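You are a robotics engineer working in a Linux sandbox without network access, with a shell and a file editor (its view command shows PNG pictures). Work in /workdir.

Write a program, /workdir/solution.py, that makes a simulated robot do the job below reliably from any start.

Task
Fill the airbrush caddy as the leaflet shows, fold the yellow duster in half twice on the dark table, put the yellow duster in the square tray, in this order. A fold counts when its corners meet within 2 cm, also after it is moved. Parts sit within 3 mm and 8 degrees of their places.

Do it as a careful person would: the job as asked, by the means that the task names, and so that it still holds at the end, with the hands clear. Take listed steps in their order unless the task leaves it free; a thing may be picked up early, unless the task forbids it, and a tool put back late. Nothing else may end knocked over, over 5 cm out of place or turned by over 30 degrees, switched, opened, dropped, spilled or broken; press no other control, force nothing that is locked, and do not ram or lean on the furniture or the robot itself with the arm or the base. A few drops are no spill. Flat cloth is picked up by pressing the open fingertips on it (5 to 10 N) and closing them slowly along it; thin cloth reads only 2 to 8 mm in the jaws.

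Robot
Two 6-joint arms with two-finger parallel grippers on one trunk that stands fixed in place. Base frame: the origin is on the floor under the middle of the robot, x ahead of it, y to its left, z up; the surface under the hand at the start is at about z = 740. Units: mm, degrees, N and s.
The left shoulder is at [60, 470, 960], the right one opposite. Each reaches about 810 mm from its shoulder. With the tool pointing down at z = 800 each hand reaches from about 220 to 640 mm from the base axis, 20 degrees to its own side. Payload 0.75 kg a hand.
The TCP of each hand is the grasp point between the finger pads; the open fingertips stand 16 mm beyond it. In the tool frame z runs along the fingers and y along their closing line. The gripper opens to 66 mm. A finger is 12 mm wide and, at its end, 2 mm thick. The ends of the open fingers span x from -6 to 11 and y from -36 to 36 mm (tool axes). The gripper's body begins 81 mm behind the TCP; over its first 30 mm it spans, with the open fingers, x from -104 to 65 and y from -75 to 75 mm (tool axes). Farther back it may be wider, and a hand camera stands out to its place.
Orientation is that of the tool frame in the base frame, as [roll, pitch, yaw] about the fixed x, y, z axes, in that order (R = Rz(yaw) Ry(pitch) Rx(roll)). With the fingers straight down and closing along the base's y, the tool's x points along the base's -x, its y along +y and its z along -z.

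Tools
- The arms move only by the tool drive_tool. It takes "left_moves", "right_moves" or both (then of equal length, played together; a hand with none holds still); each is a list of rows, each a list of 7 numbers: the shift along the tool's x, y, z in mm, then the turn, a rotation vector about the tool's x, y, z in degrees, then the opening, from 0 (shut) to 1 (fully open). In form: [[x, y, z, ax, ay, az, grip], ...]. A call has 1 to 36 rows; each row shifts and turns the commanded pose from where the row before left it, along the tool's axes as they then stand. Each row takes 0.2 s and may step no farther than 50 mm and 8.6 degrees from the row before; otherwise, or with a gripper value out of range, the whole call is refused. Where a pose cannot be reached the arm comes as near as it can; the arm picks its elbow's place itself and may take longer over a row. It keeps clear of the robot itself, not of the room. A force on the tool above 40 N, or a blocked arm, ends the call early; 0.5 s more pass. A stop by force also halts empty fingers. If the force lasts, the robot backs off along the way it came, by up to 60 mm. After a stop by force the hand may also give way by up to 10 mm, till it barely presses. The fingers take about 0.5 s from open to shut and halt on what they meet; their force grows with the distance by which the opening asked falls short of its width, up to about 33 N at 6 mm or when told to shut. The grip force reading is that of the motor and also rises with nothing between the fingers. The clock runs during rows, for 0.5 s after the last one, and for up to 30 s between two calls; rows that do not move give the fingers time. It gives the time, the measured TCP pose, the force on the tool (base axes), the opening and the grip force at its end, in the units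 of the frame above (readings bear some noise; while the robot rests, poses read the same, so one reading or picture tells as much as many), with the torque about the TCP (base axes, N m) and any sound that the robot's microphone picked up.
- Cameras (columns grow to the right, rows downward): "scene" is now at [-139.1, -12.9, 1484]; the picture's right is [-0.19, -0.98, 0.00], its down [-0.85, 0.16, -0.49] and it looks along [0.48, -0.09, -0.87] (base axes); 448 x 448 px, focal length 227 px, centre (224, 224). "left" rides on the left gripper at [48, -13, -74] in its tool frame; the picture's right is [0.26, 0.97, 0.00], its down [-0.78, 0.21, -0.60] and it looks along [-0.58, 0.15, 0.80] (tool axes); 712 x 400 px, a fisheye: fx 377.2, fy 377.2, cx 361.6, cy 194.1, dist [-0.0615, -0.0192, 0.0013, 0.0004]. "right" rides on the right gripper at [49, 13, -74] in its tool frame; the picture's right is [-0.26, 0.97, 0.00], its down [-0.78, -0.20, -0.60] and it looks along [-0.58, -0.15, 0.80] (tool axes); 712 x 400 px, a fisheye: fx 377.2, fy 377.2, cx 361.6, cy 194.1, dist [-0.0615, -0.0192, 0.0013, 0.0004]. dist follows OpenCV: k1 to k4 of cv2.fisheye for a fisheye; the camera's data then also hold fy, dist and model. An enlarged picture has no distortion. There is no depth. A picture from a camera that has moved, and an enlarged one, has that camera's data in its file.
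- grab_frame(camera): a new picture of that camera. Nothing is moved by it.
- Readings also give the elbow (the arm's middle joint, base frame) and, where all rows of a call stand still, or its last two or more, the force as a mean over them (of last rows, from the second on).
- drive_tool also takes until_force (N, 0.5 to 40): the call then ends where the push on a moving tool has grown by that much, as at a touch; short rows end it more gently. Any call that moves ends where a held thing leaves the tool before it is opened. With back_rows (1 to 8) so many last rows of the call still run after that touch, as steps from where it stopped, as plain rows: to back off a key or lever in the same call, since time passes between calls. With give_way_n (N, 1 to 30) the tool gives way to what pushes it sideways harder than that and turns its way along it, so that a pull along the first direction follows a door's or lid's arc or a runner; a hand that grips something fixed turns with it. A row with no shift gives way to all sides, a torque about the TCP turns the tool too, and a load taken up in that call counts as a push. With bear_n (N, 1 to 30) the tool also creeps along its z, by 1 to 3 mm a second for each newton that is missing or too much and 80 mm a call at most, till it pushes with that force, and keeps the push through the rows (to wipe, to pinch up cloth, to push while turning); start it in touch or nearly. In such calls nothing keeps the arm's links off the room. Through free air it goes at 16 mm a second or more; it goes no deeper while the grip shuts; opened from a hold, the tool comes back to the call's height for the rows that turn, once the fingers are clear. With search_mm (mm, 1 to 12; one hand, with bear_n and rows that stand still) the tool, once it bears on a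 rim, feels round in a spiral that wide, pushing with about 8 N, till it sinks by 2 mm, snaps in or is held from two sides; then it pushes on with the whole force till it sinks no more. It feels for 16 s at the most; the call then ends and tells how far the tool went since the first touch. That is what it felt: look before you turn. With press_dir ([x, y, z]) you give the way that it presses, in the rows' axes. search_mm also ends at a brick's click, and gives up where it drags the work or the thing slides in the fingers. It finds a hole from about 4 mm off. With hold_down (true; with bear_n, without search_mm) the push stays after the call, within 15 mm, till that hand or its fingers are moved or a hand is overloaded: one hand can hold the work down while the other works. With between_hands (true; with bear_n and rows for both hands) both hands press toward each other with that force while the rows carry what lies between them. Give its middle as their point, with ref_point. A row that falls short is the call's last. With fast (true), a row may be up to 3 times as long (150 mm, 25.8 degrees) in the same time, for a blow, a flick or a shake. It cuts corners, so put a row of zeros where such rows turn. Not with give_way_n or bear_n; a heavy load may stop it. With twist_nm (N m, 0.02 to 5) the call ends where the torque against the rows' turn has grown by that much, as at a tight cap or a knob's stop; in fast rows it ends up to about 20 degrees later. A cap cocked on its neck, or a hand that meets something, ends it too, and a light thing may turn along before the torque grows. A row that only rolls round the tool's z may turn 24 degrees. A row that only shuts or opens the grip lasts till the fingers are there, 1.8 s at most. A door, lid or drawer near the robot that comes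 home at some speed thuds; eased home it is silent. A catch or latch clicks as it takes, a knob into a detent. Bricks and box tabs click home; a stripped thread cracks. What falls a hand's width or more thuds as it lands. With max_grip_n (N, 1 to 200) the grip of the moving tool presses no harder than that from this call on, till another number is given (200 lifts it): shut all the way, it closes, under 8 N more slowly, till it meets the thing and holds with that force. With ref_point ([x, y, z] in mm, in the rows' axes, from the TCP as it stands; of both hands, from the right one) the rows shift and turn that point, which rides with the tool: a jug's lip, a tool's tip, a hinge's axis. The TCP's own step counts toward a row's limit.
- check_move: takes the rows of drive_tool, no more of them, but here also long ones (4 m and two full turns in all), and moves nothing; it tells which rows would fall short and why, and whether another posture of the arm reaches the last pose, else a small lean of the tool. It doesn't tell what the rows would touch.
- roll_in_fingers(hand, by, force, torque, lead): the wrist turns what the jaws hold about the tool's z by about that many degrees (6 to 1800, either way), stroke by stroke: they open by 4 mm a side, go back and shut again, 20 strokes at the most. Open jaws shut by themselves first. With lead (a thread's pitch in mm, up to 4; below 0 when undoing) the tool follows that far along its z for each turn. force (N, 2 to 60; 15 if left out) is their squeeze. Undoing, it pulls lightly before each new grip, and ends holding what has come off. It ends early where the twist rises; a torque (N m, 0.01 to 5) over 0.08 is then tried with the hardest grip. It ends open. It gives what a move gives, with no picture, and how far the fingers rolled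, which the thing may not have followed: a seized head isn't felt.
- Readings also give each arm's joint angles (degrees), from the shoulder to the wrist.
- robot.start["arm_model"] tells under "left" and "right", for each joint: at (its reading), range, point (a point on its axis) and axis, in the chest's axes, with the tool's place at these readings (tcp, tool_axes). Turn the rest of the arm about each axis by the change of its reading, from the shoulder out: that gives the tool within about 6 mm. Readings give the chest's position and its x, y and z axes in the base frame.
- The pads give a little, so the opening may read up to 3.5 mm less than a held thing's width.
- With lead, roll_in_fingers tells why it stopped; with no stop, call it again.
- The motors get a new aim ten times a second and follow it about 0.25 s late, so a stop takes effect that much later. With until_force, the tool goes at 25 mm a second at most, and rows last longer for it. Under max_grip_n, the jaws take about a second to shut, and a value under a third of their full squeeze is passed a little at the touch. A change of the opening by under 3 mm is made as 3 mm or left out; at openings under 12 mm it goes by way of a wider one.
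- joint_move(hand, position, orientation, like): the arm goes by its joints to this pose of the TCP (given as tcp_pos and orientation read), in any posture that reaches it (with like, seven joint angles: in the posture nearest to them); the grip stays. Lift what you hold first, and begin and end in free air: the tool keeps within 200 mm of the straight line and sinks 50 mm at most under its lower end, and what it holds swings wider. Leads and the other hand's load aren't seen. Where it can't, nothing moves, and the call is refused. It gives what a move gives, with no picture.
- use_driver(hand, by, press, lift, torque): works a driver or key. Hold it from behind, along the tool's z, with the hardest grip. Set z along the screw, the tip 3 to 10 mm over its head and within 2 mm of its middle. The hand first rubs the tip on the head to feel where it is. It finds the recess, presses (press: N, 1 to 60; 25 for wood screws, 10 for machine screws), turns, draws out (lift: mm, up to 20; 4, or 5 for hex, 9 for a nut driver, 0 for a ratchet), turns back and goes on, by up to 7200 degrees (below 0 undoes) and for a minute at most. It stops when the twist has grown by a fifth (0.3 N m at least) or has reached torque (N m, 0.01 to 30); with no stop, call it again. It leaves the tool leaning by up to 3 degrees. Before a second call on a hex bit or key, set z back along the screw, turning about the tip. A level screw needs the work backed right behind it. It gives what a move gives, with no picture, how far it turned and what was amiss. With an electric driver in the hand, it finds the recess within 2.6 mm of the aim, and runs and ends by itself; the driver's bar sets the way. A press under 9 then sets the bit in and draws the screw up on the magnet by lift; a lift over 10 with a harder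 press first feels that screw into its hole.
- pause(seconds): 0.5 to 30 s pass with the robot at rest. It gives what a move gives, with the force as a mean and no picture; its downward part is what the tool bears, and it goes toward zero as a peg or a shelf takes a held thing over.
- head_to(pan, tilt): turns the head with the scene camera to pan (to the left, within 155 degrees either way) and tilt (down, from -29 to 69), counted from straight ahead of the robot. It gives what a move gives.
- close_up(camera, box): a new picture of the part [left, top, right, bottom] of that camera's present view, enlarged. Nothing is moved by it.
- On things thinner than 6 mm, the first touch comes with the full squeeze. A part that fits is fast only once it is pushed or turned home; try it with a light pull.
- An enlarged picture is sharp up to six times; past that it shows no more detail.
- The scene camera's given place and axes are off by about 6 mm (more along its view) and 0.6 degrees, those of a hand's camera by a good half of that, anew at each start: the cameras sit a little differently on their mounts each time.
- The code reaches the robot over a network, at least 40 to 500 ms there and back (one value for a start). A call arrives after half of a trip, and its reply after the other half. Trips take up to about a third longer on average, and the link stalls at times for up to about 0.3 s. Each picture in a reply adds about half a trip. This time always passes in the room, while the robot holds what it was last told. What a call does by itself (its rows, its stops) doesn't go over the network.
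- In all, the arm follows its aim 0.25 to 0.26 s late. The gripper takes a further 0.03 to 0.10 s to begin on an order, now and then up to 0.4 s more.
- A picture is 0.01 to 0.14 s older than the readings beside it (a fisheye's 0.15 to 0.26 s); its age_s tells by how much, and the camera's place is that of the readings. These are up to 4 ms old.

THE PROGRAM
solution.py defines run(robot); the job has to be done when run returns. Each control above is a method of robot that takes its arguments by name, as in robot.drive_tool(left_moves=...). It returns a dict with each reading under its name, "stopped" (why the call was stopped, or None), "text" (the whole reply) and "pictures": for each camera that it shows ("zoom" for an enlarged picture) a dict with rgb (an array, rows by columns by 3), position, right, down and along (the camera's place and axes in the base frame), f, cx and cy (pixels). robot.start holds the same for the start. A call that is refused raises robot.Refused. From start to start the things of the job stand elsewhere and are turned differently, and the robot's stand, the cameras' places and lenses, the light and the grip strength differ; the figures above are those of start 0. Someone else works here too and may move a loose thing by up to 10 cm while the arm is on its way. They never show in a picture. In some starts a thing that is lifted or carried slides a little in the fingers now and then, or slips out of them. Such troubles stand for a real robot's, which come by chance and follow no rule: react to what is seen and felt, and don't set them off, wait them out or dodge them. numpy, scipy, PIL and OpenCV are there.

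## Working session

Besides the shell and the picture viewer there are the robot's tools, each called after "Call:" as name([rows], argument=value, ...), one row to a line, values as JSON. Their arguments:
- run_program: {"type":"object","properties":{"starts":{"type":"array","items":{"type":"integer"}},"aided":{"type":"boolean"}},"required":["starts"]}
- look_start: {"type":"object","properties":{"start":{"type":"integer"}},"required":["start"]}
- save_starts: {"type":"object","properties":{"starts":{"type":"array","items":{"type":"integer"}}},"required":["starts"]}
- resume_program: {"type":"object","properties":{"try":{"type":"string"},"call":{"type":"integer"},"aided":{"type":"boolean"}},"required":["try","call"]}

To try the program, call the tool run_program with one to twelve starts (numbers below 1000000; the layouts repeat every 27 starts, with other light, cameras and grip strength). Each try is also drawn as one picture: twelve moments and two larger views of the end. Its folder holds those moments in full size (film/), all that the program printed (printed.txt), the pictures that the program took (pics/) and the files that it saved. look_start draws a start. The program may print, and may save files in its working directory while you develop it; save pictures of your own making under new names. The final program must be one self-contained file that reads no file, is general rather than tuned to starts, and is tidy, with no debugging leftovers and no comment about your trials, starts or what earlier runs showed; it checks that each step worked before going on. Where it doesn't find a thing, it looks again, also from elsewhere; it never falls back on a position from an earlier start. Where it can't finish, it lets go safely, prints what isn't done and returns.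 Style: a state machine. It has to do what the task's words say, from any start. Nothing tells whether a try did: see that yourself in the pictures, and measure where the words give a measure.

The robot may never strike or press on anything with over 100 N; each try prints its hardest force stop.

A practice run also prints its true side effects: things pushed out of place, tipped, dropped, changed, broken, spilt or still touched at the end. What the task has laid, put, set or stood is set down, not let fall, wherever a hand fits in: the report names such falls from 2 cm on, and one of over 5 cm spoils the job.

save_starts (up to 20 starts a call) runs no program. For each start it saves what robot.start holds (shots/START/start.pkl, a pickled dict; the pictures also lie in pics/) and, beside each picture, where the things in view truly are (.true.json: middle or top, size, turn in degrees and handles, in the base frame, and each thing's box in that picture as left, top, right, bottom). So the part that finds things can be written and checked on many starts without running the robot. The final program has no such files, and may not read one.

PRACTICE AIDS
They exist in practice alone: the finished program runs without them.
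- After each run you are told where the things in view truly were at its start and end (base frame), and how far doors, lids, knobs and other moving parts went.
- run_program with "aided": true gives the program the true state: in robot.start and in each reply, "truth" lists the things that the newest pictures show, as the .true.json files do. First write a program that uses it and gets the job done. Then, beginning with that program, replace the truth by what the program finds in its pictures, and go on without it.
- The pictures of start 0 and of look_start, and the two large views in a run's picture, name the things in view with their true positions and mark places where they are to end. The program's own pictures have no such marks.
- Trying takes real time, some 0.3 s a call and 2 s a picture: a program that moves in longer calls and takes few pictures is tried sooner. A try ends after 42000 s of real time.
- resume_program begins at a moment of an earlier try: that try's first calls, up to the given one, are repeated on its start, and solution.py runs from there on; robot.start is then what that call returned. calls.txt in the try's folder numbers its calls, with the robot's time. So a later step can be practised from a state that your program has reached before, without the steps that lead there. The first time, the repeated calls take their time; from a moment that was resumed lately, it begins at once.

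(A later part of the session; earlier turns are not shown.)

```bash
cd /workdir; cat src/80_job.py; sed -n 1,400p src/35_scene.py | grep -n "def \|class " 
```

```text
# ----------------------------------------------------------------- the job

class Job:
    """The state machine. Each state is a method that gives the next state."""
    PARTS = ['airbrush', *KIT]
    WORK_AREA = [np.array([500, y, BOARD_Z]) for y in (130, -250, 480)]

    def __init__(self, robot):
        self.link = Link(robot)
        self.head, self.arms = Head(self.link), [Arm(self.link, name) for name in ('left', 'right')]
        self.world = self.planner = self.view = None
        self.placed, self.failures, self.undone = [], Counter(), []

    def run(self, state):
        while state is not None:
            save_job(self, state.__name__)  # dev
            try:
                state = state()
            except Trouble as trouble:
                note('TROUBLE', state.__name__, trouble)  # dev
                state = self.after(trouble, state)
        if self.undone:
            print('Not done:', '; '.join(dict.fromkeys(self.undone)))

    @property
    def waiting(self):
        """The parts that still have to go in, in the leaflet's order."""
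        return [name for name in self.PARTS if name not in self.placed and self.failures[name] < 7]

    def after(self, trouble, state):
        """Count a failure and choose the state that recovers from it."""
        if state == self.fill and self.waiting:
            self.failures[self.waiting[0]] += 1
            return self.free_hands
        self.failures[state.__name__] += 1
        if self.failures[state.__name__] < 5:
            return self.free_hands if self.waiting else self.free_duster
        self.undone.append(str(trouble))
        return None if state == self.finish else self.finish

    def alone(self, arm):
        """Get one arm ready to work, with the other out of its way."""
        for other in self.arms:
            if other is not arm:
                park(self.world, other)
        if not arm.calibrated:
            calibrate(self.world, arm)
            if arm.side < 0 and self.world.duster is not None:
                calibrate_over_duster(self.world, arm)
        return arm

    def look_over(self, target):
        """A view of the scene camera with both hands out of it."""
        for arm in self.arms:
            park(self.world, arm)
        view = self.head.survey(target)
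        balance(view, self.head.tones)
        return view

    def locate_caddy(self):
        for target in self.WORK_AREA:
            view = self.look_over(target)
            try:
                if self.world is not None and self.head.confirms(view, self.world):
                    return view
                caddy = self.head.level(view, find_caddy(view))
            except Trouble:
                continue
            if self.world is None:
                self.world = World(caddy)
                self.planner = Planner(self.world, self.arms)
            self.world.set_caddy(caddy)
            for name in self.placed:
                self.world.parts[name] = self.world.parts[name].at(self.world.place(name))
            reference = board_tones(view, self.world)
            self.head.tones = view.balance = self.head.tones if reference is None else reference
            return view
        raise Trouble('the caddy is not found')

    def survey(self):
        """Find the caddy, the duster and every part that is not yet in its place."""
        view = self.locate_caddy()
        world = self.world
        try:
            world.duster = Cloth(view)
        except Trouble:
            world.duster = None
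        loose = [name for name in self.PARTS if name not in self.placed]
        world.parts = {name: world.parts[name] for name in self.placed}
        for name in loose:
            part = Thing(name, shape_of(name), world.place(name))
            if self.failures[name] and merit_of(view, part, world.others() + [world.caddy]) > 0.85:
                world.parts[name] = part
        world.parts.update(Finder(view, world).find([name for name in loose if name not in world.parts]))
        return self.seek if self.missing() else self.fill

    def missing(self):
        """The parts that are not found, or only faintly after a faint match has proved wrong."""
        parts, misled = self.world.parts, [name for name, _ in self.world.disproved]
        return [name for name in self.waiting if name not in parts or (name in misled and parts[name].merit < 0.85)]

    def seek(self):
        """Look for missing parts to both sides, then from above with a hand camera."""
        world, missing = self.world, self.missing()
        spots = carry(world.caddy.T, [(x, y, 0) for y in (0, -190, 190, -380) for x in (-190, -20)])
        for index, target in enumerate(self.WORK_AREA[1:] + list(spots)):
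            if index < 2:
                view = self.look_over(target)
            else:
                arm = self.alone(self.arms[int(target[1] < -100)])
                hover(world, arm, target, 300)
                view = arm.look(frame_at(target, 130))
            for name, part in Finder(view, world).find(missing).items():
                if name not in world.parts or part.merit > world.parts[name].merit:
                    world.parts[name] = part
            missing = [name for name in missing if name not in world.parts or world.parts[name].merit < 0.8]
            if not missing:
                break
        return self.fill

    def fill(self):
        """Take the next part one move nearer to its place."""
        if not self.waiting:
            return self.review
        name, world = self.waiting[0], self.world
        if name not in world.parts:
            raise Trouble(f'the {name} is not found')
        if not world.parts[name].plain or self.failures[name] >= 2:
            examine(world, self.alone(self.arms[int(world.parts[name].middle[1] < -120)]), name)
        move = self.planner.next_move(world.parts[name], self.failures[name])
        note('PLAN', name, move.arm.name, move.final, move.cost, move.width, move.pick[:3, 2], move.goal[:3, 3], move.arm.calibration.joints(move.pick), move.arm.calibration.joints(move.place))  # dev
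        self.alone(move.arm)
        Handler(world, move).run()
        self.failures[name] += 0.5
        return self.recheck

    def tick_off(self, name):
        self.world.parts[name] = Thing(name, shape_of(name), self.world.place(name))
        self.placed.append(name)

    def recheck(self):
        """Tick the next part off if it was last seen in its place, or near it and a closer look shows it there."""
        for name in self.waiting[:1]:
            part = self.world.parts.get(name)
            note('RESULT', name, part and np.array(self.world.error(part)), part and part.plain)  # dev
            if part is not None and self.world.error(part)[0] < 6:
                if (part.plain and self.world.fits(part)) or is_seated(self.world, self.alone(self.arms[0]), name):
                    self.tick_off(name)
        return self.fill

    def free_hands(self):
        """Put down what a hand still holds and draw it back."""
        for arm in self.arms:
            if arm.held is not None and arm.opening > 5:
                name = arm.held.name
                arm.move(clear_above(self.world, arm, arm.T, load_cloud(arm), least=5), pace=0.3, free=False)
                Handler(self.world, self.planner.rid(arm, self.failures[name] < 2.5 and not self.failures['free_hands'])).put()
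            arm.held = None
            if not arm.parked and self.world is not None:
                withdraw(self.world, arm)
        self.failures['free_hands'] = 0
        if self.world is not None:
            self.recheck()
        return self.survey

    def review(self):
        """See that every part is still in its place, and give those that were left out a second round."""
        view, world = self.locate_caddy(), self.world
        self.failures['review'] += 1
        if self.failures['review'] > 2:
            return self.see_duster
        for name in list(self.placed):
            merit = merit_of(view, world.parts[name], world.others(name) + [world.caddy])
            note('review', name, merit, np.array(world.parts[name].why))  # dev
            if merit < 0.72 and not is_seated(world, self.alone(self.arms[0]), name):
                self.placed.remove(name)
        for name in set(self.PARTS) - set(self.placed):
            self.failures[name] = min(self.failures[name], 3)
        return self.survey if self.waiting else self.see_duster

    def see_duster(self):
        """Find the duster and the tray, and tell by its outline what is to be done with it next."""
        world = self.world
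        for shift in ((-130, -414, 0), (-130, -250, 0), (-100, -600, 0)):
            view = self.look_over(at_height(world.caddy.T[:3, 3] + shift, 0))
            try:
                world.duster = duster = Cloth(view)
                if world.tray is None or norm(duster.middle - world.tray.middle) > 90:
                    world.tray = find_tray(view)
            except Trouble:
                continue
            seen(self, view)  # dev
            if duster.whole:
                break
        else:
            raise Trouble('the duster and the tray are not seen')
        if norm(duster.middle - world.tray.middle) < 45:
            return self.finish
        return {0: self.fold_once, 1: self.fold_again, 2: self.stow}.get(duster.folds, self.spread)

    def fold_once(self):
        for arm in self.arms[::-1]:
            if not arm.knows_duster:
                calibrate_over_duster(self.world, self.alone(arm))
        fold_once(self.world, *self.arms)
        return self.see_duster

    def fold_again(self):
        fold_again(self.world, self.head, *self.arms)
        return self.see_duster

    def stow(self):
        self.failures['stow'] += 1
        stow(self.world, *self.arms)
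        return self.see_duster if self.failures['stow'] < 5 else self.finish

    def spread(self):
        self.undone.append('the duster is rumpled')
        return self.finish

    def free_duster(self):
        """Lower the duster where a hand still holds it, let go and draw back."""
        for arm in self.arms:
            if not arm.parked:
                if 0.4 < arm.opening < 15 and tips(arm)[2] > TABLE_Z + 30:
                    arm.move(shifted(arm.T, Z * (TABLE_Z + 26 - tips(arm)[2])), pace=0.3, free=False)
        for arm in self.arms:
            if not arm.parked:
                arm.set_opening(44)
                withdraw(self.world, arm)
        return self.see_duster

    def finish(self):
        self.undone += [f'the {name} is not in the caddy' for name in self.PARTS if name not in self.placed]
        for arm in self.arms:
            if arm.held is None:
                park(self.world, arm)
        return None


def run(robot):
    job = Job(robot)
    job.run(job.survey)
5:class Head:
9:    def __init__(self, link):
14:    def survey(self, target, columns=3, rows=2, f=1200):
26:    def glance(self, points):
36:    def stitch(self, tiles, columns):
38:        def gain(a, b):
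51:    def confirms(self, view, world):
57:    def level(self, view, caddy):
74:def find_caddy(view):
102:def board_tones(view, world):
112:def balance(view, reference):
120:def attitudes(shape):
128:def lowered(world, thing, eye):
138:def wobble(world, thing):
150:def merit_of(view, thing, others=()):
157:def oddness(world, thing):
163:def end_for_end(thing):
169:def apart(a, b):
174:def right_way_up(view, thing, others=()):
195:class Finder:
198:    def __init__(self, view, world):
209:    def spots(self, material, count):
216:    def matches(self, name, uv, key):
244:    def refined(self, thing, cost):
255:    def find(self, names):
275:class Flat:
278:    def __init__(self, outline):
281:    def edges(self, eye, step):
285:def yellow_outline(view, low, high, height):
299:def cloth_rim(view, near, reach=50):
304:def cloth_corner(view, near, outward, reach=50):
314:class Cloth:
317:    def __init__(self, view, height=TABLE_Z + 1):
331:    def folds(self):
338:    def edge_near(self, point, outward):
344:    def landmark(self):
349:def find_tray(view):
```

```bash
cd /workdir; sed -n '/^def yellow_outline/,/^def find_tray/p' src/35_scene.py; sed -n '/^def fold_again/,/^def stow/p' dev/src_026/70_cloth.py; sed -n '/    def reverse/,/^def fold_once/p' dev/src_026/70_cloth.py
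```

```text
def yellow_outline(view, low, high, height):
    """The outline of the largest yellow patch in a rectangle at one height, and its area."""
    flat, covered = view.from_above(low, high, height, 1)
    image = tones(cv2.GaussianBlur(flat, (0, 0), 0.8)) - view.balance
    mask = cv2.morphologyEx(np.uint8(Colours(image).yellowness * covered > 0.5), cv2.MORPH_OPEN, np.ones((3, 3), np.uint8))
    # The sheen on a fold is paler than the rest.
    mask |= cv2.morphologyEx(mask, cv2.MORPH_CLOSE, np.ones((15, 15), np.uint8)) & (image[..., 2] > 0.22) & (image[..., 0] > -0.1)
    contours = cv2.findContours(mask, cv2.RETR_EXTERNAL, cv2.CHAIN_APPROX_NONE)[0]
    if not contours or max(map(cv2.contourArea, contours)) < 150:
        raise Trouble('the duster is not seen')
    contour = max(contours, key=cv2.contourArea)
    return np.c_[contour[:, 0, ::-1] + low, np.full(len(contour), height)], cv2.contourArea(contour)


def cloth_rim(view, near, reach=50):
    """The duster's outline round a place."""
    return yellow_outline(view, near[:2] - reach, near[:2] + reach, near[2])[0]


def cloth_corner(view, near, outward, reach=50):
    """The duster's corner that points outward, sought round a place."""
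    rim, outward = cloth_rim(view, near, reach), unit(outward)
    along = rim @ outward
    corner = rim[along > along.max() - 1].mean(0) + outward
    if abs(corner - near).max() > reach - 3 or not view.visible(corner + np.outer((2, 4), outward), []).all():
        raise Trouble("the duster's corner is not seen")
    return corner


class Cloth:
    """The duster's outline and corners as a view shows them, taken to lie at one height."""

    def __init__(self, view, height=TABLE_Z + 1):
        rim, self.area = yellow_outline(view, (150, -800), (850, 700), height)
        if self.area < 6000:
            raise Trouble('the duster is not seen')
        self.whole = view.covers(view.project(rim), 6).all()
        self.middle = rim.mean(0)
        self.outline = rim + unit(rim - self.middle) * 0.5
        self.heading = (cv2.minAreaRect(np.float32(rim[:, :2]))[2] + 45) % 90 - 45
        self.size = np.ptp(rim @ turn(Z * self.heading), axis=0)[:2]
        # Near right, far right, far left, near left.
        self.corners = np.array([self.outline[np.argmax(self.outline @ towards(self.heading + diagonal))]
                                 for diagonal in (-135, -45, 45, 135)])

    @property
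    def folds(self):
        """How many folds the outline's size tells of; None where it fits no number."""
        for folds, size in enumerate(((262, 262), (262, 132), (135, 135))):
            if abs(self.size - size).max() < 30 and self.area > 0.8 * self.size.prod():
                return folds
        return None

    def edge_near(self, point, outward):
        """Where a line through a point leaves the duster."""
        offsets = self.outline - point
        along = offsets @ outward
        return point + outward * along[norm(offsets - np.outer(along, outward)) < 5].max(initial=-99)

    def landmark(self):
        smooth = sum(np.roll(self.outline, k, 0) for k in range(-2, 3))[::4] / 5
        return Thing('duster', Flat(smooth - self.middle), pose(position=self.middle), spread([1.5, 1.5, 1], 0.3))


def find_tray(view):
def fold_again(world, left, right):
    """Turn the near end of the halved duster over onto its far end."""
    near_right, far_right, far_left, near_left = world.duster.corners
    span = (near_right + near_left - far_right - far_left) / 2
    pinch = Pinch(world, {left: -1, right: 1}, unit(span), (24, -12) if P['cameras'] < 0 else (28, -20), 2, P['cameras'])
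    pinch.take(np.array([near_left, near_right]))
    pinch.go(at_height(pinch.points, 55), play=8, pace=0.25)
    under = pinch.left_behind(left, pinch.outward[0])
    note('under', under); probe('taken'); probe('taken', pinch.arms); under = judged(under)  # dev
    if under > 0.5:
        pinch.go(at_height(pinch.points + pinch.ahead * 6, 14), play=8, pace=0.25)
        pinch.let_go()
        pinch.leave()
        raise Trouble('only one layer is in the fingers')
    pinch.reverse()
    back = np.clip(pinch.points[:, 0].mean() - max(world.table_edge - 5, 300), 0, 60)
    pinch.go(at_height(pinch.points - pinch.ahead * back, norm(span) / 2 - 18), pace=0.3)
    probe('risen')  # dev
    pinch.lay_on(np.array([far_left, far_right]) - pinch.ahead * (55 + back), norm(span) / 2)


def stow(world, left, right):
    def reverse(self):
        """Call the opposite direction ahead."""
        self.ahead, self.attitudes, self.sides, self.leans = -self.ahead, -self.attitudes, -self.sides, -self.leans

    def stance(self, points, tilt=0, play=20):
        """Tool poses with the fingertips at the points: in reach, clear of each other and near to the last ones.
        They may lean sideways, and differ by about `play` from the wished tilt, which puts the wrist ahead."""
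        attitudes = np.array(list(itertools.product(self.LEANS, self.LEANS if play else [tilt])))
        rotations = turn(Z * bearing(self.ahead)) @ hinge(Y, attitudes[:, 1]) @ hinge(X, attitudes[:, 0])
        ranked = []
        for index, (arm, point) in enumerate(zip(self.arms, points)):
            poses = tips_at(rotations @ pointing(-90 * self.sides[index] * self.cameras), point)
            cost = (((attitudes - (self.leans[index], tilt)) / (12, play or 1)) ** 2).sum(1)
            cost += posture_cost(arm, poses) + posture_cost(arm, shifted(poses, self.onward))
            if self.attitudes is not None:
                cost += (((attitudes - self.attitudes[index]) / 20) ** 2).sum(1)
            order, cloud = np.argsort(cost)[:min(150, np.isfinite(cost).sum())], hand_cloud(arm, max(arm.opening, 10))
            if len(order):
                gap = self.world.clearance(shifted(poses[order], Z * 6), cloud, off_walls=8)
                cost[order] += np.maximum(8 - gap, 0) ** 2 / 8
                order = order[gap > 2.5]
            ranked.append([(cost[k], attitudes[k], poses[k], carry(poses[k], cloud)) for k in order])
        for choice in sorted(itertools.product(*ranked), key=lambda choice: sum(option[0] for option in choice))[:3000]:
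            _, attitudes, poses, clouds = zip(*choice)
            if len(clouds) == 1 or cKDTree(clouds[0]).query(clouds[1], distance_upper_bound=22)[0].min() > 22:
                self.attitudes = np.array(attitudes)
                return np.array(poses)
        raise Trouble('the hands do not reach the duster')

    def through(self, stances, pace=0.4, opening=None, free=True):
        """Take the hands through stances, without a halt between them."""
        tip = pose(position=TIP)
        ways = np.array([self.poses, *stances]).swapaxes(0, 1) @ tip
        twists = np.array([list(map(twist_between, way, way[1:])) for way in ways])
        marks = np.r_[0, np.cumsum(np.maximum(norm(twists[..., :3]) / 45, norm(twists[..., 3:]) / 8).max(0) + 0.01)]
        shares = np.interp(eased(int(2 + 1.5 * marks[-1] / pace)) * marks[-1], marks, np.arange(len(marks)))
        legs = np.minimum(shares.astype(int), len(stances) - 1)
        drive({arm: arm.route(np.array([twisted(way[leg], twist[leg] * (share - leg)) for leg, share in zip(legs, shares)]) @ inverse(tip))
               for arm, way, twist in zip(self.arms, ways, twists)}, opening, free)
        note('through', self.attitudes.ravel(), *[np.r_[tips(arm) - way[-1, :3, 3], arm.opening] for arm, way in zip(self.arms, ways)])  # dev

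    def way_to(self, start, end, turned=0, play=20):
        """Stances from one set of points to another, whose line and the fingers turn by an angle on the way."""
        count = int(max(norm(end - start).max() / 45, abs(turned) / 12)) + 1
        stances, spokes = [], start - start.mean(0)
        rest = end - start.mean(0) - spokes @ turn(Z * turned).T
        for share in np.arange(1, count + 1) / count:
            self.ahead = turn(Z * turned / count) @ self.ahead
            stances.append(self.stance(start.mean(0) + spokes @ turn(Z * turned * share).T + rest * share, play=play))
        return stances

    def go(self, *waypoints, turned=0, play=20, pace=0.4):
        """Take the fingertips through sets of points; on the last leg they turn by an angle."""
        stops = [self.points, *waypoints]
        self.through([stance for start, end in zip(stops, waypoints)
                      for stance in self.way_to(start, end, turned * (end is waypoints[-1]), play)], pace)
        self.check_hold()

    def settle(self, points, within=2):
        settle(dict(zip(self.arms, points)), TIP, within, 2, 1)

    def check_hold(self):
        if min(arm.opening for arm in self.arms) < 0.4:
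            raise Trouble('the duster is not in the fingers')

    def standing(self, T, point, opening, finger=1):
        """A tool pose, shifted so that the fingertip ahead (1) or behind (-1) stands with its inner edge at a point."""
        side = finger * np.sign(T[:3, 1] @ self.ahead)
        T = tips_at(T[:3, :3], point - T[:3, 1] * side * opening / 2)
        sole = carry(T, [(x, side * (opening / 2 + y), Fingers.TIP) for x in (-2, 9) for y in (0, 2)])
        return shifted(T, Z * (point[2] - sole[:, 2].min()))

    def footing(self, edges):
        """Tool poses with the open fingers astride points of the edge, the one ahead just outside of it."""
        middles = at_height(edges + self.ahead * (self.gap - self.opening / 2), 2 + self.opening / 2 * np.sin(self.tilt * RAD))
        return np.array([self.standing(T, at_height(edge + self.ahead * self.gap, 0), self.opening)
                         for T, edge in zip(self.stance(middles, self.tilt, 0), edges)])

    def edge_seen(self, arm, edge, outward):
        """Where exactly to take the edge, as the hand camera sees it."""
        edge = at_height(edge, self.layers)
        view = arm.look(frame_at(edge, 40))
        before = edge  # dev
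        if self.inset:
            edge = cloth_corner(view, edge + outward * self.inset, self.ahead + outward) - outward * self.inset
        offsets = cloth_rim(view, edge) - edge
        beyond = (offsets @ self.ahead)[abs(offsets @ outward) < 9].max(initial=-99)
        mark(view, 'edge', [before, edge, edge + self.ahead * beyond]); note('edge', arm.name, edge + self.ahead * beyond - before)  # dev
        if abs(beyond) > 30:
            raise Trouble("the duster's edge is not where it was seen")
        return edge + self.ahead * beyond

    def take(self, points):
        """Pinch the edge at points, or just inside of them where they are corners, and lift it a little."""
        edges = points - self.outward * self.inset
        footing = self.footing(edges)
        for arm, T in zip(self.arms, shifted(footing, self.outward * 14 - footing[:, :3, 2] * 40)):
            travel(self.world, arm, T, arm.WIDEST)
        edges = np.array([self.edge_seen(*each) for each in zip(self.arms, edges, self.outward)])
        over = shifted(self.footing(edges), Z * (8 + self.layers))
        self.through([shifted(over, Z)], 0.3, self.opening)
        for arm, T in zip(self.arms, over):
            arm.settle(T, TIP, tries=0)
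        self.settle((over @ np.r_[TIP, 1])[:, :3], 1.2)
        self.leans, self.span = self.attitudes[:, 0], norm(edges[0] - edges[-1])
        probe('before', self.arms[:1], dict(edges=edges))  # dev
        self.scoop(at_height(edges + self.ahead * self.gap, 2 * (self.gap < 0)))
        self.through([shifted(self.poses, Z * 20)], 0.15, 0, False)
        probe('held', self.arms)  # dev
        self.onward = Z * 5
        self.check_hold()

    def left_behind(self, arm, outward):
        """The share of yellow on the table under a raised corner."""
        patch = at_height(tips(arm) + [self.ahead * ahead + outward * out for ahead in range(0, 15, 2) for out in range(-6, 11, 2)], 2)
        view = arm.look(frame_at(patch.mean(0), 45))
        mark(view, 'under', patch[[0, 8, -9, -1]])  # dev
        return Colours(sample(view.sharp, view.project(patch)) / View.EDGE_WEIGHTS - view.balance).yellowness.mean()

    def pressing(self, arm, poses):
        return arm.route(np.array(poses)) + arm.spring(-Z * P['force'], poses[-1])

    def scoop(self, starts):
        """Press the fingertips down and close them slowly; the one ahead goes the whole way and raises the edge."""
        widths = np.r_[np.linspace(self.opening, 0, int(self.opening / 3.3) + 1), 0, 0]
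        tilts = np.clip(np.arctan2(np.interp(widths, (12, self.opening), self.rise[::-1]), np.maximum(widths, 1)) / RAD, self.tilt, max(P['most'], self.tilt)) - self.tilt
        poses = {}
        for arm, start in zip(self.arms, starts):
            # The hand tilts as it shuts, so that both fingertips stay down, as far as the wrist does not come straight.
            for most in np.linspace(tilts[-1], 0, 6):
                poses[arm] = [self.standing(pose(turn(self.across * min(tilt, most))) @ arm.T, start - self.ahead * (self.opening - max(width, 3)), width)
                              for width, tilt in zip(widths, tilts)]
                if arm.calibration.joints(np.array(poses[arm]))[:, 4].min() > 12:
                    break
            note('tilts', self.tilt, most, arm.calibration.joints(np.array(poses[arm]))[[0, -1]].round().ravel())  # dev
        row = 0
        for _ in range(3):
            drive({arm: np.vstack([arm.route(straight(arm.T, poses[arm][row], count=3)), self.pressing(arm, poses[arm][row:row + 1])])
                   for arm in self.arms}, free=False, max_grip_n=200)
            note('press', *[np.r_[tips(arm) - carry(poses[arm][row], TIP), arm.read('wrist_force')] for arm in self.arms])  # dev
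            if not drive({arm: self.pressing(arm, poses[arm][row + 1:]) for arm in self.arms}, widths[row + 1:], False, True):
                break
            row = min(np.argmax(widths < min(arm.opening for arm in self.arms) + 1), len(widths) - 2)
        note('closed', *[np.r_[tips(arm) - carry(poses[arm][-1], TIP), arm.read('wrist_force'), arm.opening, arm.read('grasp_force')] for arm in self.arms])  # dev

    def over(self, corners, short, height):
        """Where the fingertips are when the held corners are a little short of others, with the edge just taut."""
        points = at_height(corners - self.outward * self.inset - self.ahead * (self.tab + short) + X * P['shift'] * (self.layers == 1), height)
        return points.mean(0) + unit(points - points.mean(0)) * (self.span + P['stretch']) / 2

    def corners_seen(self, corners, within):
        """The corners that lie ahead, as far as the hand cameras see them near to where they were thought to be."""
        corners = at_height(corners, self.layers)
        for index, (arm, outward) in enumerate(zip(self.arms, self.outward)):
            view = arm.look(frame_at(corners[index], 45))
            before = corners[index].copy()  # dev
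            with suppress(Trouble):
                corner = cloth_corner(view, corners[index], self.ahead + outward)
                if norm(corner - corners[index]) < within:
                    corners[index] = corner
            mark(view, 'corner', [before, corners[index]]); note('corner', arm.name, corners[index], corners[index] - before)  # dev
        return corners

    def lay_on(self, corners, radius):
        """Bring the held corners down on the ones that lie ahead, let go and smooth them.
        The layers do not slide on each other: where the corners end is decided as the fold closes."""
        thickness, lead = 4 * self.layers, P['lead'][self.layers]
        corners = self.corners_seen(corners, 60)
        self.go(self.over(corners, radius - self.tab, radius - self.tab + 2), self.over(corners, 90 - lead, thickness + 85), play=12, pace=0.3)
        corners = self.corners_seen(corners, 40)
        if self.layers == 1:
            self.ahead = unit(np.cross(self.sides @ corners, Z))
        self.onward = self.ahead * 24 + Z * 10
        for height in (66, 40):
            goals = self.over(corners, height - lead, thickness + height)
            self.go(goals, play=8, pace=0.12)
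            if height > 50:
                self.settle(goals)
            probe(f'at {height}', self.arms[:1], dict(corners=corners, goals=goals))  # dev
        corners = self.corners_seen(corners, 8)
        higher = P['drop'] - 9 + 0.4 * np.maximum(-self.attitudes[:, 1:], 0)
        goals = self.over(corners, -P['beyond'][self.layers], thickness + 9) + higher * (Z - 0.25 * self.ahead)
        self.go(goals + Z * 3 - self.ahead * 2, play=8, pace=0.15)
        self.settle(goals)
        probe('laid', self.arms, dict(corners=corners, goals=goals))  # dev
        self.let_go()
        self.flatten(corners)
        self.leave()

    def flatten(self, corners):
        """Push over the kink that the fingers have left in the edge, and press it down."""
        for inset in self.inset + np.array([2, 12, 22]):
            spots = at_height(corners - self.outward * inset, 4 * self.layers + 2)
            with suppress(Trouble):
                *way, ends = [self.stance(spots - self.ahead * back + Z * up, play=10) for back, up in ((26, 26), (26, 15), (18, 6), (5, 0))]
                break
        else:
            return
        self.through(way[:1], 0.3, 0)
        self.through(way[1:2], 0.2)
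        self.settle((way[1] @ np.r_[TIP, 1])[:, :3], 3)
        drive({arm: np.vstack([arm.route(np.concatenate([straight(arm.T, near, count=3), straight(near, end, count=3)])),
                               self.pressing(arm, [shifted(end, -Z * 2)] * 3)])
               for arm, near, end in zip(self.arms, way[2], ends)}, free=False)
        note('pressed', *[np.r_[tips(arm) - carry(end, TIP), arm.read('wrist_force')] for arm, end in zip(self.arms, ends)])  # dev
        probe('stroked', self.arms)  # dev
        self.through([shifted(self.poses, Z * 25)], 0.2, free=False)
        probe('smoothed', self.arms)  # dev

    def let_go(self):
        """Open the finger ahead, so that the edge falls that way."""
        widths = np.linspace(8, 44, 5)
        ways = [np.array([shifted(T, (Z * abs(T[2, 1]) + self.ahead) * (width - 4) / 2 + self.ahead * P['push'] * max(width - 17, 0) / 27)
                          for width in widths]) for T in self.poses]
        drive({arm: arm.route(way) for arm, way in zip(self.arms, ways)}, widths, False)
        self.onward = Z * 5
        self.through([shifted(self.poses, Z * 18)], 0.2)
        probe('opened', self.arms)  # dev

    def slide(self, start, shift):
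        """Press the shut fingers on the cloth and draw it over the table."""
        (arm,), (T,) = self.arms, self.stance(at_height(start, 2 * self.layers)[None])
        travel(self.world, arm, shifted(T, Z * 30), 0)
        arm.move(shifted(T, Z * 6), pace=0.3)
        arm.follow(np.vstack([arm.route(straight(arm.T, T, count=2)), self.pressing(arm, [T, *straight(T, shifted(T, shift), 0.15)])]), free=False)
        self.through([shifted(self.poses, Z * 30)], 0.2, free=False)

    def leave(self):
        up = self.points + Z * 30
        aside = up + Z * 30 + [Y * 70 * arm.side for arm in self.arms]
        self.through(self.way_to(self.points, up, play=8) + self.way_to(up, aside, play=8))


def fold_once(world, left, right):
```

```bash
cd /workdir; for d in runs/029_*; do echo $d $(grep WALL $d/printed.txt | sed 's/.*WALL//' | tr '\n' ' ') ; done | cut -c1-260; grep -h TRUTH runs/029_start2583/printed.txt | cut -c1-200 | head -30
```

```text
runs/029_start2289
runs/029_start2306
runs/029_start2348
runs/029_start2354
runs/029_start2383
runs/029_start2411
runs/029_start2442
runs/029_start2473
runs/029_start2494
runs/029_start2530
runs/029_start2563
runs/029_start2583
```

```bash
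cd /workdir; cat src/40_arm.py
```

```text
# -------------------------------------------------------------------- arms

class Trouble(Exception):
    """A step did not work as planned."""


class Link:
    """The robot's controls and its newest readings."""

    def __init__(self, robot):
        self.robot, self.readings = robot, robot.start

    def call(self, control, **arguments):
        try:
            reply = getattr(self.robot, control)(**arguments)
        except self.robot.Refused as refusal:
            raise Trouble(f'{control} was refused: {refusal}') from refusal
        if 'left_tcp_pos' in reply:
            self.readings = reply
        return reply


def hinge(axis, degrees):
    """Rotations about one base axis, for any array of angles."""
    cross = np.cross(np.eye(3), axis)
    radians = np.asarray(degrees)[..., None, None] * RAD
    return np.eye(3) + np.sin(radians) * cross + (1 - np.cos(radians)) * cross @ cross


class Chain:
    """An arm's kinematics as its motors read them. Works on stacks of poses and of joint angles."""
    UPPER_ARM, FOREARM, HAND = np.array([59.55, 0, 300]), 300.0, 199.74

    def __init__(self, side):
        self.side, self.shoulder = side, np.array([60, 470 * side, 960.0])

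    def forward(self, q):
        q = np.moveaxis(q, -1, 0)
        upper = hinge(Z, -self.side * q[0]) @ hinge(Y, q[1])
        fore = upper @ hinge(Y, q[2])
        tool = fore @ hinge(Z, -self.side * q[3]) @ hinge(Y, q[4]) @ hinge(Z, -self.side * q[5])
        T = np.tile(np.eye(4), q.shape[1:] + (1, 1))
        T[..., :3, :3] = tool
        T[..., :3, 3] = self.shoulder + upper @ self.UPPER_ARM + fore[..., 2] * self.FOREARM + tool[..., 2] * self.HAND
        return T

    def joints(self, T):
        """Joint angles with the elbow up; the elbow is straight where the pose is out of reach."""
        x, y, z = np.moveaxis(T[..., :3, 3] - T[..., :3, 2] * self.HAND - self.shoulder, -1, 0)
        upper, crook = norm(self.UPPER_ARM), np.arctan2(self.UPPER_ARM[0], self.UPPER_ARM[2])
        cosine = (x * x + y * y + z * z - upper ** 2 - self.FOREARM ** 2) / (2 * upper * self.FOREARM)
        bend = np.arccos(np.clip(cosine, -1, 1))
        lift = np.arctan2(np.hypot(x, y), z) - np.arctan2(self.FOREARM * np.sin(bend), upper + self.FOREARM * np.cos(bend))
        swivel = np.arctan2(y, x)
        wrist = hinge(Y, -(lift + bend) / RAD) @ hinge(Z, -swivel / RAD) @ T[..., :3, :3]
        return np.stack([-self.side * swivel, lift - crook, bend + crook,
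                         -self.side * np.arctan2(wrist[..., 1, 2], wrist[..., 0, 2]),
                         np.arccos(np.clip(wrist[..., 2, 2], -1, 1)),
                         -self.side * np.arctan2(wrist[..., 2, 1], -wrist[..., 2, 0])], -1) / RAD


class Calibration:
    """A Kalman filter for how the true hand and its camera lie off the readings."""
    OFFSET, SAG, BASE, MOUNT, LOCAL = slice(0, 6), slice(6, 12), slice(12, 18), slice(18, 24), slice(24, 30)
    LOCAL_DOUBT = spread(1.5, 0.3)

    def __init__(self, chain, mount):
        self.chain, self.mount, self.state = chain, mount, np.zeros(30)
        self.doubt = block_diag(np.eye(6) * 2.0 ** 2, np.eye(6) * 0.6 ** 2, spread([7, 7, 3], [0.25, 0.25, 0.7]),
                                spread([2.2, 2.2, 5.5], 0.35, mount[:3, :3]), self.LOCAL_DOUBT)

    def bend(self, q, state):
        """What the true joint angles have over the read ones: offsets, and sag under the arm's weight."""
        _, upper, elbow, roll, pitch, _ = np.moveaxis(q * RAD, -1, 0)
        fore = upper + elbow
        loads = [0 * fore, 0.6 * (np.sin(upper + 0.2) + np.sin(fore)), np.sin(fore),
                 np.sin(fore) * np.sin(roll) * np.sin(pitch),
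                 np.cos(fore) * np.sin(pitch) + np.sin(fore) * np.cos(roll) * np.cos(pitch), 0 * fore]
        return state[self.OFFSET] + state[self.SAG] * np.stack(loads, -1)

    def base(self, state):
        shoulder = pose(position=self.chain.shoulder)
        return twisted(shoulder, state[self.BASE]) @ inverse(shoulder)

    def tool(self, q, state=None):
        state = self.state if state is None else state
        return twisted(self.base(state) @ self.chain.forward(q + self.bend(q, state)), state[self.LOCAL])

    def joints(self, T):
        true = self.chain.joints(inverse(self.base(self.state)) @ twisted(T, -self.state[self.LOCAL]))
        return true - self.bend(true - self.bend(true, self.state), self.state)

    def camera(self, q, state=None):
        state = self.state if state is None else state
        return self.tool(q, state) @ twisted(self.mount, state[self.MOUNT])

    def sensitivity(self, apparent):
        """How the state changes `apparent(state)`, a pose."""
        now = apparent(self.state)
        return np.array([twist_between(now, apparent(self.state + 0.01 * e)) / 0.01 for e in np.eye(30)]).T

    def learn(self, H, doubt, twist, information):
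        """Take in that a thing, expected with covariance `doubt`, was seen off by `twist`."""
        weight = np.linalg.inv(doubt)
        gain = self.doubt @ H.T @ weight
        self.state = self.state - gain @ twist
        self.doubt = self.doubt - gain @ (doubt - np.linalg.inv(weight + information)) @ gain.T

    def wander(self, travel):
        """The error that the joint model leaves changes as the arm moves."""
        keep = np.ones(30)
        keep[self.LOCAL] = np.exp(-travel / 400 - 0.002)
        self.state, self.doubt = self.state * keep, self.doubt * np.outer(keep, keep)
        self.doubt[self.LOCAL, self.LOCAL] += self.LOCAL_DOUBT * (1 - keep[-1] ** 2)


def eased(count):
    t = np.arange(1, count + 1) / count
    return t * t * (3 - 2 * t)


def row_count(A, B, pace):
    """How many rows an eased move takes at a share of the top speed."""
    twist = twist_between(A, B)
    return int(np.ceil(1 + 1.5 * max(norm(twist[:3]) / 45, norm(twist[3:]) / 8) / pace))


def straight(A, B, pace=0.6, count=None):
    twist = twist_between(A, B)
    return np.array([twisted(A, twist * t) for t in eased(count or row_count(A, B, pace))])


class Arm:
    """One arm. Poses are true tool poses in the world; routes are lists of read joint angles."""
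    LOWEST = np.array([-150, -90, 19, -160, 8, -172])
    HIGHEST = np.array([150, 68.5, 165, 160, 122, 172])
    STIFFNESS = 1.4     # N m per degree
    WIDEST, LEAST_STEP = 66.0, 0.025

    def __init__(self, link, name):
        self.link, self.name, self.side = link, name, 1 if name == 'left' else -1
        self.chain = Chain(self.side)
        self.lens = link.robot.start['pictures'][name]
        self.calibration = Calibration(self.chain, inverse(self.read_pose()) @ camera_pose(self.lens))
        self.calibrated, self.knows_duster, self.last_look = False, False, self.q
        # Friction: what each joint reads over its command after moving down (row 0) or up (row 1).
        self.lag = np.array([[0.3, 1.8, 1.1, 0.25, 0.15, 0.35], [-0.3, 0.2, 0.1, -0.25, -0.15, -0.35]])
        self.aim, self.aim_known = self.chain.forward(self.q - self.lag.mean(0)), False
        self.grip, self.held, self.parked = 1.0, None, False
        self.tones = np.float32([5.25, -0.04, 0])

    def read(self, key):
        return self.link.readings[f'{self.name}_{key}']

    def read_pose(self):
        return pose(Rotation.from_euler('xyz', self.read('orientation'), degrees=True).as_matrix(), self.read('tcp_pos'))

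    @property
    def q(self):
        coarse = np.delete(np.array(self.read('joint angles'), float), 2)
        fine = self.chain.joints(self.read_pose())
        return fine if abs(fine - coarse).max() < 2 else coarse

    @property
    def T(self):
        return self.calibration.tool(self.q)

    def uncertainty(self, T):
        """The standard deviation of the tool's place at a pose, in mm."""
        q = self.calibration.joints(T)
        H = self.calibration.sensitivity(lambda state: self.calibration.tool(q, state))[:3]
        return np.sqrt(np.linalg.eigvalsh(H @ self.calibration.doubt @ H.T)[-1])

    @property
    def opening(self):
        return self.read('opening')

    def margin(self, q):
        """Degrees to the nearest limit of each joint."""
        return np.minimum(q - self.LOWEST, self.HIGHEST - q)

    def route(self, poses):
        q = self.calibration.joints(poses)
        if self.margin(q).min() < -1.4 or abs(np.diff(np.vstack([self.q, q]), axis=0)).max() > 60:
            raise Trouble('a pose is out of reach')
        return q

    def aims(self, route, relax):
        """Commanded poses that lead the joints along a route in spite of their friction.
        With `relax`, joints that have no way to go are commanded so that they stay well stuck."""
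        lag, before, out = self.q - self.chain.joints(self.aim), self.q, []
        if relax:
            lag[2:] = self.lag.mean(0)[2:]
        for q in route:
            moving = abs(q - before) > self.LEAST_STEP
            lag = np.where(moving, self.lag[(q > before) * 1, np.arange(6)], lag)
            before = np.where(moving, q, before)
            out.append(self.chain.forward(before - lag))
        return out

    def learn_lag(self, before, route):
        """Update the friction estimate from where a free move ended."""
        lag = self.q - self.chain.joints(self.aim)
        steps = np.diff(np.vstack([before, route]), axis=0)
        for joint, asked in enumerate(steps.T):
            tail = np.cumsum(asked[::-1])
            if abs(tail).max() > self.LEAST_STEP:
                up = int(tail[np.argmax(abs(tail) > self.LEAST_STEP)] > 0)
                change = lag[joint] - self.lag[up, joint]
                self.lag[up, joint] += 0.6 * change
                self.lag[1 - up, joint] += 0.3 * change * (len(route) > 8)
        middle, half = self.lag.mean(0), np.maximum((self.lag[0] - self.lag[1]) / 2, 0.02)
        self.lag = middle + np.outer((1, -1), half)

    def follow(self, route, opening=None, free=True, **options):
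        return drive({self: route}, opening, free, **options)

    def move(self, T, opening=None, pace=0.6, free=True, **options):
        """Go straight to a pose."""
        return self.follow(self.route(straight(self.T, T, pace)), opening, free, **options)

    def miss(self, T, point):
        """How far a point of the tool is from where the pose T would put it."""
        return carry(T, point) - carry(self.T, point)

    def settle(self, T, point=(0, 0, 10), within=0.6, tries=3):
        """Correct the pose until a point of the tool is in its place."""
        if norm(twist_between(self.T, T)[3:]) > 1.5:
            self.move(T, pace=0.3)
        settle({self: carry(T, point)}, point, within, tries)

    def levers(self, q, point):
        """How a point of the tool moves for a degree of each joint."""
        places = [carry(self.calibration.tool(q + step), point) for step in np.vstack([np.zeros(6), np.eye(6) / 10])]
        return 10 * (places[1:] - places[0]).T

    def nudge(self, point, goal):
        """A short route that takes a point of the tool to a goal; the wrist, which sticks, is left alone."""
        J = self.levers(self.q, point)[:, :3]
        step = np.r_[np.linalg.solve(J.T @ J + 0.3 * np.eye(3), J.T @ (goal - carry(self.T, point))), 0, 0, 0]
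        return self.q + step * np.array([[0.5], [1]])

    def shoulder_step(self, point, goal):
        """The step of the two shoulder joints, which alone move smoothly, that takes a point of the tool to the height
        and bearing of a goal; and by how much it then falls short of the goal."""
        step, outward = np.zeros(6), unit((goal - self.chain.shoulder) * (1, 1, 0))
        for _ in range(2):
            *turns, short = np.linalg.solve(np.c_[self.levers(self.q + step, point)[:, :2], outward],
                                            goal - carry(self.calibration.tool(self.q + step), point))
            step[:2] += turns
        return step, short

    def line_up(self, point, goal, height):
        """Hold a point of the tool at a height over a goal, so that the shoulder's lift alone lowers it onto that."""
        for _ in range(7):
            (step, short), J = self.shoulder_step(point, goal), self.levers(self.q, point)
            note('  line', short, step[0] * norm(J[:, 0]), carry(self.T, point)[2] - goal[2], self.q - self.chain.joints(self.aim))  # dev
            if abs(short) < 0.55 and abs(step[0]) * norm(J[:, 0]) < 0.4:
                return
            fixes = np.array([np.linalg.solve(J[:, [0, 1, joint]], goal - carry(self.T, point) - J @ step) for joint in (2, 3, 4)])
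            joint = 2 + np.argmin(abs(fixes[:, 2]) * (3, 1.3, 1))
            away = np.zeros(6)
            if abs(short) >= 0.55:
                step[[0, 1, joint]] += np.clip(fixes[joint - 2], -3, 3)
                # A joint that sticks ends where it should only at the end of a brisk move.
                away[joint] = 1.3 * np.sign(J[2, joint])
            step[1] += height / J[2, 1]
            step[1] *= abs(step[1] * J[2, 1]) > 2
            self.follow(self.q + step + np.outer((1, 1, 0) if away.any() else (0,), away), relax=True)

    def jump(self, q):
        """Go by joint_move, which also tells the commanded pose anew."""
        aim = self.chain.forward(q - self.lag.mean(0))
        reply = self.link.call('joint_move', hand=self.name, position=aim[:3, 3].tolist(),
                               orientation=Rotation.from_matrix(aim[:3, :3]).as_euler('xyz', degrees=True).tolist(),
                               like=np.insert(q, 2, 0).tolist())
        self.aim, self.aim_known = aim, not reply['stopped']

    def spring(self, force, T):
        """How far the soft joints must be asked beyond a pose to push with a force on what the tool touches there."""
        return force @ self.levers(self.calibration.joints(T), np.zeros(3)) / RAD / 1000 / self.STIFFNESS

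    def check_hold(self, width):
        if self.opening < width - 6:
            name, self.held = self.held.name, None
            raise Trouble(f'the {name} has slipped from the fingers')

    def set_opening(self, opening, **options):
        self.follow([self.q], opening, False, **options)

    def look(self, points):
        """An enlarged picture of the hand camera that holds the points."""
        self.calibration.wander(abs(self.q - self.last_look) @ (8, 8, 6, 4, 4, 2))
        self.last_look = self.q
        T, lens = self.calibration.camera(self.q), self.lens
        local = carry(inverse(T), points)
        off_axis = np.minimum(np.arctan2(norm(local[:, :2]), local[:, 2]), 1.0)
        radius = off_axis * (1 + np.polyval([*lens['dist'][::-1], 0], off_axis ** 2))
        uv = unit(local[:, :2]) * radius[:, None] * lens['f'] + (lens['cx'], lens['cy'])
        size = np.array(lens['rgb'].shape[1::-1])
        half = np.minimum(np.clip(np.ptp(uv, axis=0).max() / 2 + 6, 65, 260), size / 2)
        centre = np.clip((uv.min(0) + uv.max(0)) / 2, half, size - half)
        box = np.r_[centre - half, centre + half].astype(int).tolist()
        picture = self.link.call('close_up', camera=self.name, box=box)['pictures']['zoom']
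        view = View(picture['rgb'], picture['f'], (picture['cx'], picture['cy']), T,
                    Thing('fingers', Fingers(self.opening), self.T))
        balance(view, self.tones)
        return view

    def observe(self, view, thing, others=(), least=0.5):
        """Find a thing near its expected pose, and learn about the arm from it. Gives the thing as seen, or None."""
        calibration, q = self.calibration, self.q
        seen_from_camera = inverse(view.T) @ thing.T
        H = calibration.sensitivity(lambda state: calibration.camera(q, state) @ seen_from_camera)
        doubt = H @ calibration.doubt @ H.T + thing.doubt
        found = search(thing, view, doubt, others)
        if found.found < least or found.count < 20:
            return None
        if surprise(thing.T, found.T, doubt) < 45:
            calibration.learn(H, doubt, twist_between(thing.T, found.T), found.information / 4)
        correction = calibration.camera(q) @ inverse(view.T)
        view.T, view.hand = calibration.camera(q), view.hand.at(self.T)
        seen = thing.at(correction @ found.T)
        seen.doubt = np.linalg.inv(np.linalg.inv(thing.doubt) + found.information / 20) + spread(0.7, 0.7)
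        return seen

    def find_fingertips(self):
        """Learn where the hand camera sits from the fingertips in its picture."""
        calibration, tips = self.calibration, Thing('fingertips', Fingertips(self.opening), np.eye(4))
        view = self.look(carry(self.T, [(x, y, 16) for x in (-25, 20) for y in (-55, 55)]))
        view.T, view.hand = twisted(calibration.mount, calibration.state[calibration.MOUNT]), None
        H = calibration.sensitivity(lambda state: twisted(calibration.mount, state[calibration.MOUNT]) @ inverse(view.T))
        doubt = H @ calibration.doubt @ H.T + spread(0.15, 0.2)
        found = search(tips, view, doubt)
        if found.found > 0.6:
            calibration.learn(H, doubt, twist_between(tips.T, found.T), found.information / 4)
        return found.found > 0.6


def drive(routes, opening=None, free=True, expect_stop=False, relax=False, **options):
    """Play routes of equal length for one or both arms. `opening` is one width or one for each row."""
    arms = list(routes)
    link, before = arms[0].link, [arm.q for arm in arms]
    aims = [arm.aims(routes[arm], relax) for arm in arms]
    rows = [[] for _ in arms]
    for index, goals in enumerate(zip(*aims)):
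        twists = [twist_between(arm.aim, goal) for arm, goal in zip(arms, goals)]
        pieces = int(max(max(norm(twist[:3]) / 49, norm(twist[3:]) / 8.5) for twist in twists)) + 1
        for arm, twist, moves in zip(arms, twists, rows):
            if opening is not None:
                arm.grip = float(np.clip(np.broadcast_to(opening, len(aims[0]))[index] / arm.WIDEST, 0, 1))
            for _ in range(pieces):
                moves.append([*(twist[:3] @ arm.aim[:3, :3] / pieces), *(twist[3:] @ arm.aim[:3, :3] / pieces), arm.grip])
                arm.aim = twisted(arm.aim, twist / pieces)
    for arm, moves in zip(arms, rows):
        moves.append([0, 0, 0, 0, 0, 0, arm.grip])
        arm.parked = False
    calls = np.array_split(np.array(rows), (len(rows[0]) + 35) // 36, axis=1)
    for call in calls:
        try:
            reply = link.call('drive_tool', **options, **{f'{arm.name}_moves': moves.tolist() for arm, moves in zip(arms, call)})
            short = max(map(float, re.findall(r'short by ([\d.]+) mm', reply['text'])), default=0)
            stopped = reply['stopped'] or (short > 4 and 'a pose was not reached')
        except Trouble as refusal:
            stopped = str(refusal)
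        if stopped:
            for arm in arms:
                arm.aim, arm.aim_known = arm.chain.forward(arm.q - arm.lag.mean(0)), False
            if expect_stop:
                return stopped
            raise Trouble(f'the move was stopped: {stopped}')
    if free:
        for arm, q in zip(arms, before):
            arm.learn_lag(q, routes[arm])
    return None


def settle(goals, point, within, tries, weights=(1, 1, 0.5)):
    """Correct one or both arms until a point of each tool is at its goal."""
    for _ in range(tries):
        routes = {arm: arm.nudge(point, goal) for arm, goal in goals.items()
                  if norm((goal - carry(arm.T, point)) * weights) >= within}
        if routes:
            drive(routes)
```

```bash
cd /workdir; ls runs/029_start2583; grep -h "WALL\|TRUTH" runs/029_start2583/printed.txt runs/029_start2583/*.txt 2>/dev/null | cut -c1-220 | head -40; cat dev/nt.sh
```

```text
calls.pkl
calls.txt
et.pkl
film
film.png
flat_67.pkl
half_140.pkl
half_182.pkl
half_224.pkl
half_264.pkl
half_283.pkl
jobs
notes.txt
ov
pics
printed.txt
solution.py
[0 0s] WALL start 07:06:42
[67 155s] TRUTH flat [[555, -110, 741], [559, 151, 741], [296, 158, 741], [292, -103, 741]] 1.0 742.0 pairs 263.09 263.09 all 372.7
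[67 155s] WALL flat 07:20:51
[96 231s] TRUTH 1 before [[555, -110, 741], [559, 151, 741], [296, 158, 741], [292, -103, 741]] 1.0 742.0 pairs 263.09 263.09 all 372.7
[101 239s] TRUTH 1 held [[547, -110, 741], [552, 150, 741], [321, 155, 761], [314, -98, 759]] 0.96 773.0 pairs 234.0 231.92 all 348.86
[105 258s] TRUTH 1 turned [[566, -110, 764], [306, -103, 758], [301, -116, 994], [557, -114, 1001]] 0.08 1012.0 pairs 237.2 236.41 all 350.94
[107 266s] TRUTH 1 half down [[561, -90, 741], [301, -91, 741], [301, 35, 851], [553, 35, 851]] 0.56 863.0 pairs 166.7 167.26 all 308.75
[116 280s] TRUTH 1 at 66 [[561, -92, 741], [301, -89, 741], [302, -33, 809], [560, -23, 812]] 0.51 823.0 pairs 99.01 88.1 all 276.55
[118 284s] TRUTH 1 at 40 [[561, -92, 741], [301, -89, 741], [304, -58, 784], [562, -52, 780]] 0.47 796.0 pairs 55.87 53.09 all 266.48
[125 291s] TRUTH 1 laid [[560, -92, 741], [300, -91, 741], [303, -77, 763], [562, -67, 764]] 0.49 775.0 pairs 34.03 26.25 all 264.1
[129 296s] TRUTH 1 opened [[561, -92, 741], [301, -90, 741], [312, -102, 741], [565, -82, 744]] 0.54 755.0 pairs 11.18 16.28 all 264.14
[140 317s] TRUTH half [[561, -92, 741], [301, -90, 741], [312, -102, 741], [565, -82, 744]] 0.54 755.0 pairs 11.18 16.28 all 264.14
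[140 317s] WALL half 07:36:04
[149 340s] TRUTH 2 before [[561, -92, 741], [301, -90, 741], [312, -102, 741], [565, -82, 744]] 0.54 755.0 pairs 11.18 16.28 all 264.14
[156 351s] TRUTH 2 held [[557, -65, 741], [304, -74, 741], [329, -98, 752], [560, -54, 744]] 0.49 771.0 pairs 11.79 36.36 all 256.8
[159 355s] TRUTH 2 taken [[557, -65, 741], [302, -69, 741], [331, -98, 769], [560, -55, 744]] 0.49 791.0 pairs 10.86 49.66 all 258.4
[161 355s] TRUTH 2 taken [[557, -65, 741], [302, -69, 741], [331, -98, 769], [560, -55, 744]] 0.49 791.0 pairs 10.86 49.66 all 258.4
[166 363s] TRUTH 2 opened [[555, -67, 741], [300, -82, 741], [308, -104, 741], [558, -57, 744]] 0.53 755.0 pairs 10.86 23.41 all 259.23
[182 389s] TRUTH half [[555, -67, 741], [300, -82, 741], [308, -104, 741], [558, -57, 744]] 0.53 755.0 pairs 10.86 23.41 all 259.23
[182 389s] WALL half 07:41:16
[191 413s] TRUTH 2 before [[555, -67, 741], [300, -82, 741], [308, -104, 741], [558, -57, 744]] 0.53 755.0 pairs 10.86 23.41 all 259.23
[198 424s] TRUTH 2 held [[555, -53, 741], [302, -62, 741], [330, -100, 763], [559, -44, 744]] 0.5 782.0 pairs 10.3 52.08 all 257.65
[201 428s] TRUTH 2 taken [[555, -53, 741], [297, -48, 741], [341, -100, 784], [558, -44, 744]] 0.48 798.0 pairs 9.95 80.55 all 261.05
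[203 428s] TRUTH 2 taken [[555, -53, 741], [297, -48, 741], [341, -100, 784], [558, -44, 744]] 0.48 799.0 pairs 9.95 80.55 all 261.05
[208 436s] TRUTH 2 opened [[551, -46, 741], [294, -64, 741], [310, -101, 741], [555, -37, 744]] 0.53 763.0 pairs 10.3 40.31 all 262.41
[224 462s] TRUTH half [[551, -46, 741], [294, -64, 741], [310, -101, 741], [555, -37, 744]] 0.53 763.0 pairs 10.3 40.31 all 262.41
[224 462s] WALL half 07:45:35
[231 484s] TRUTH 2 before [[551, -46, 741], [294, -64, 741], [310, -101, 741], [555, -37, 744]] 0.53 763.0 pairs 10.3 40.31 all 262.41
[238 494s] TRUTH 2 held [[542, -38, 741], [286, -61, 742], [340, -95, 764], [545, -29, 744]] 0.48 782.0 pairs 9.95 67.5 all 260.98
[241 499s] TRUTH 2 taken [[542, -39, 741], [286, -48, 747], [349, -92, 787], [544, -30, 744]] 0.46 802.0 pairs 9.7 86.63 all 258.64
[243 499s] TRUTH 2 taken [[542, -39, 741], [286, -47, 747], [349, -92, 788], [544, -30, 744]] 0.46 802.0 pairs 9.7 87.61 all 258.58
[248 507s] TRUTH 2 opened [[538, -36, 741], [283, -68, 741], [303, -100, 742], [541, -27, 744]] 0.52 762.0 pairs 9.95 37.75 all 261.25
[264 533s] TRUTH half [[538, -36, 741], [283, -68, 741], [303, -100, 742], [541, -27, 744]] 0.52 762.0 pairs 9.95 37.75 all 261.25
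[264 533s] WALL half 07:49:11
[283 578s] TRUTH half [[538, -36, 741], [283, -68, 741], [303, -100, 742], [541, -27, 744]] 0.52 762.0 pairs 9.95 37.75 all 261.25
[283 578s] WALL half 07:50:18
[292 614s] WALL end 07:51:09
#!/bin/bash
# nt.sh RUN_start from to
awk -v a=$2 -v b=$3 '{n=substr($1,2)+0; if ($1 ~ /^\[[0-9]+$/) cur=n; if (cur>=a && cur<=b) print}' /workdir/runs/$1/notes.txt | cut -c1-${4:-260}
```

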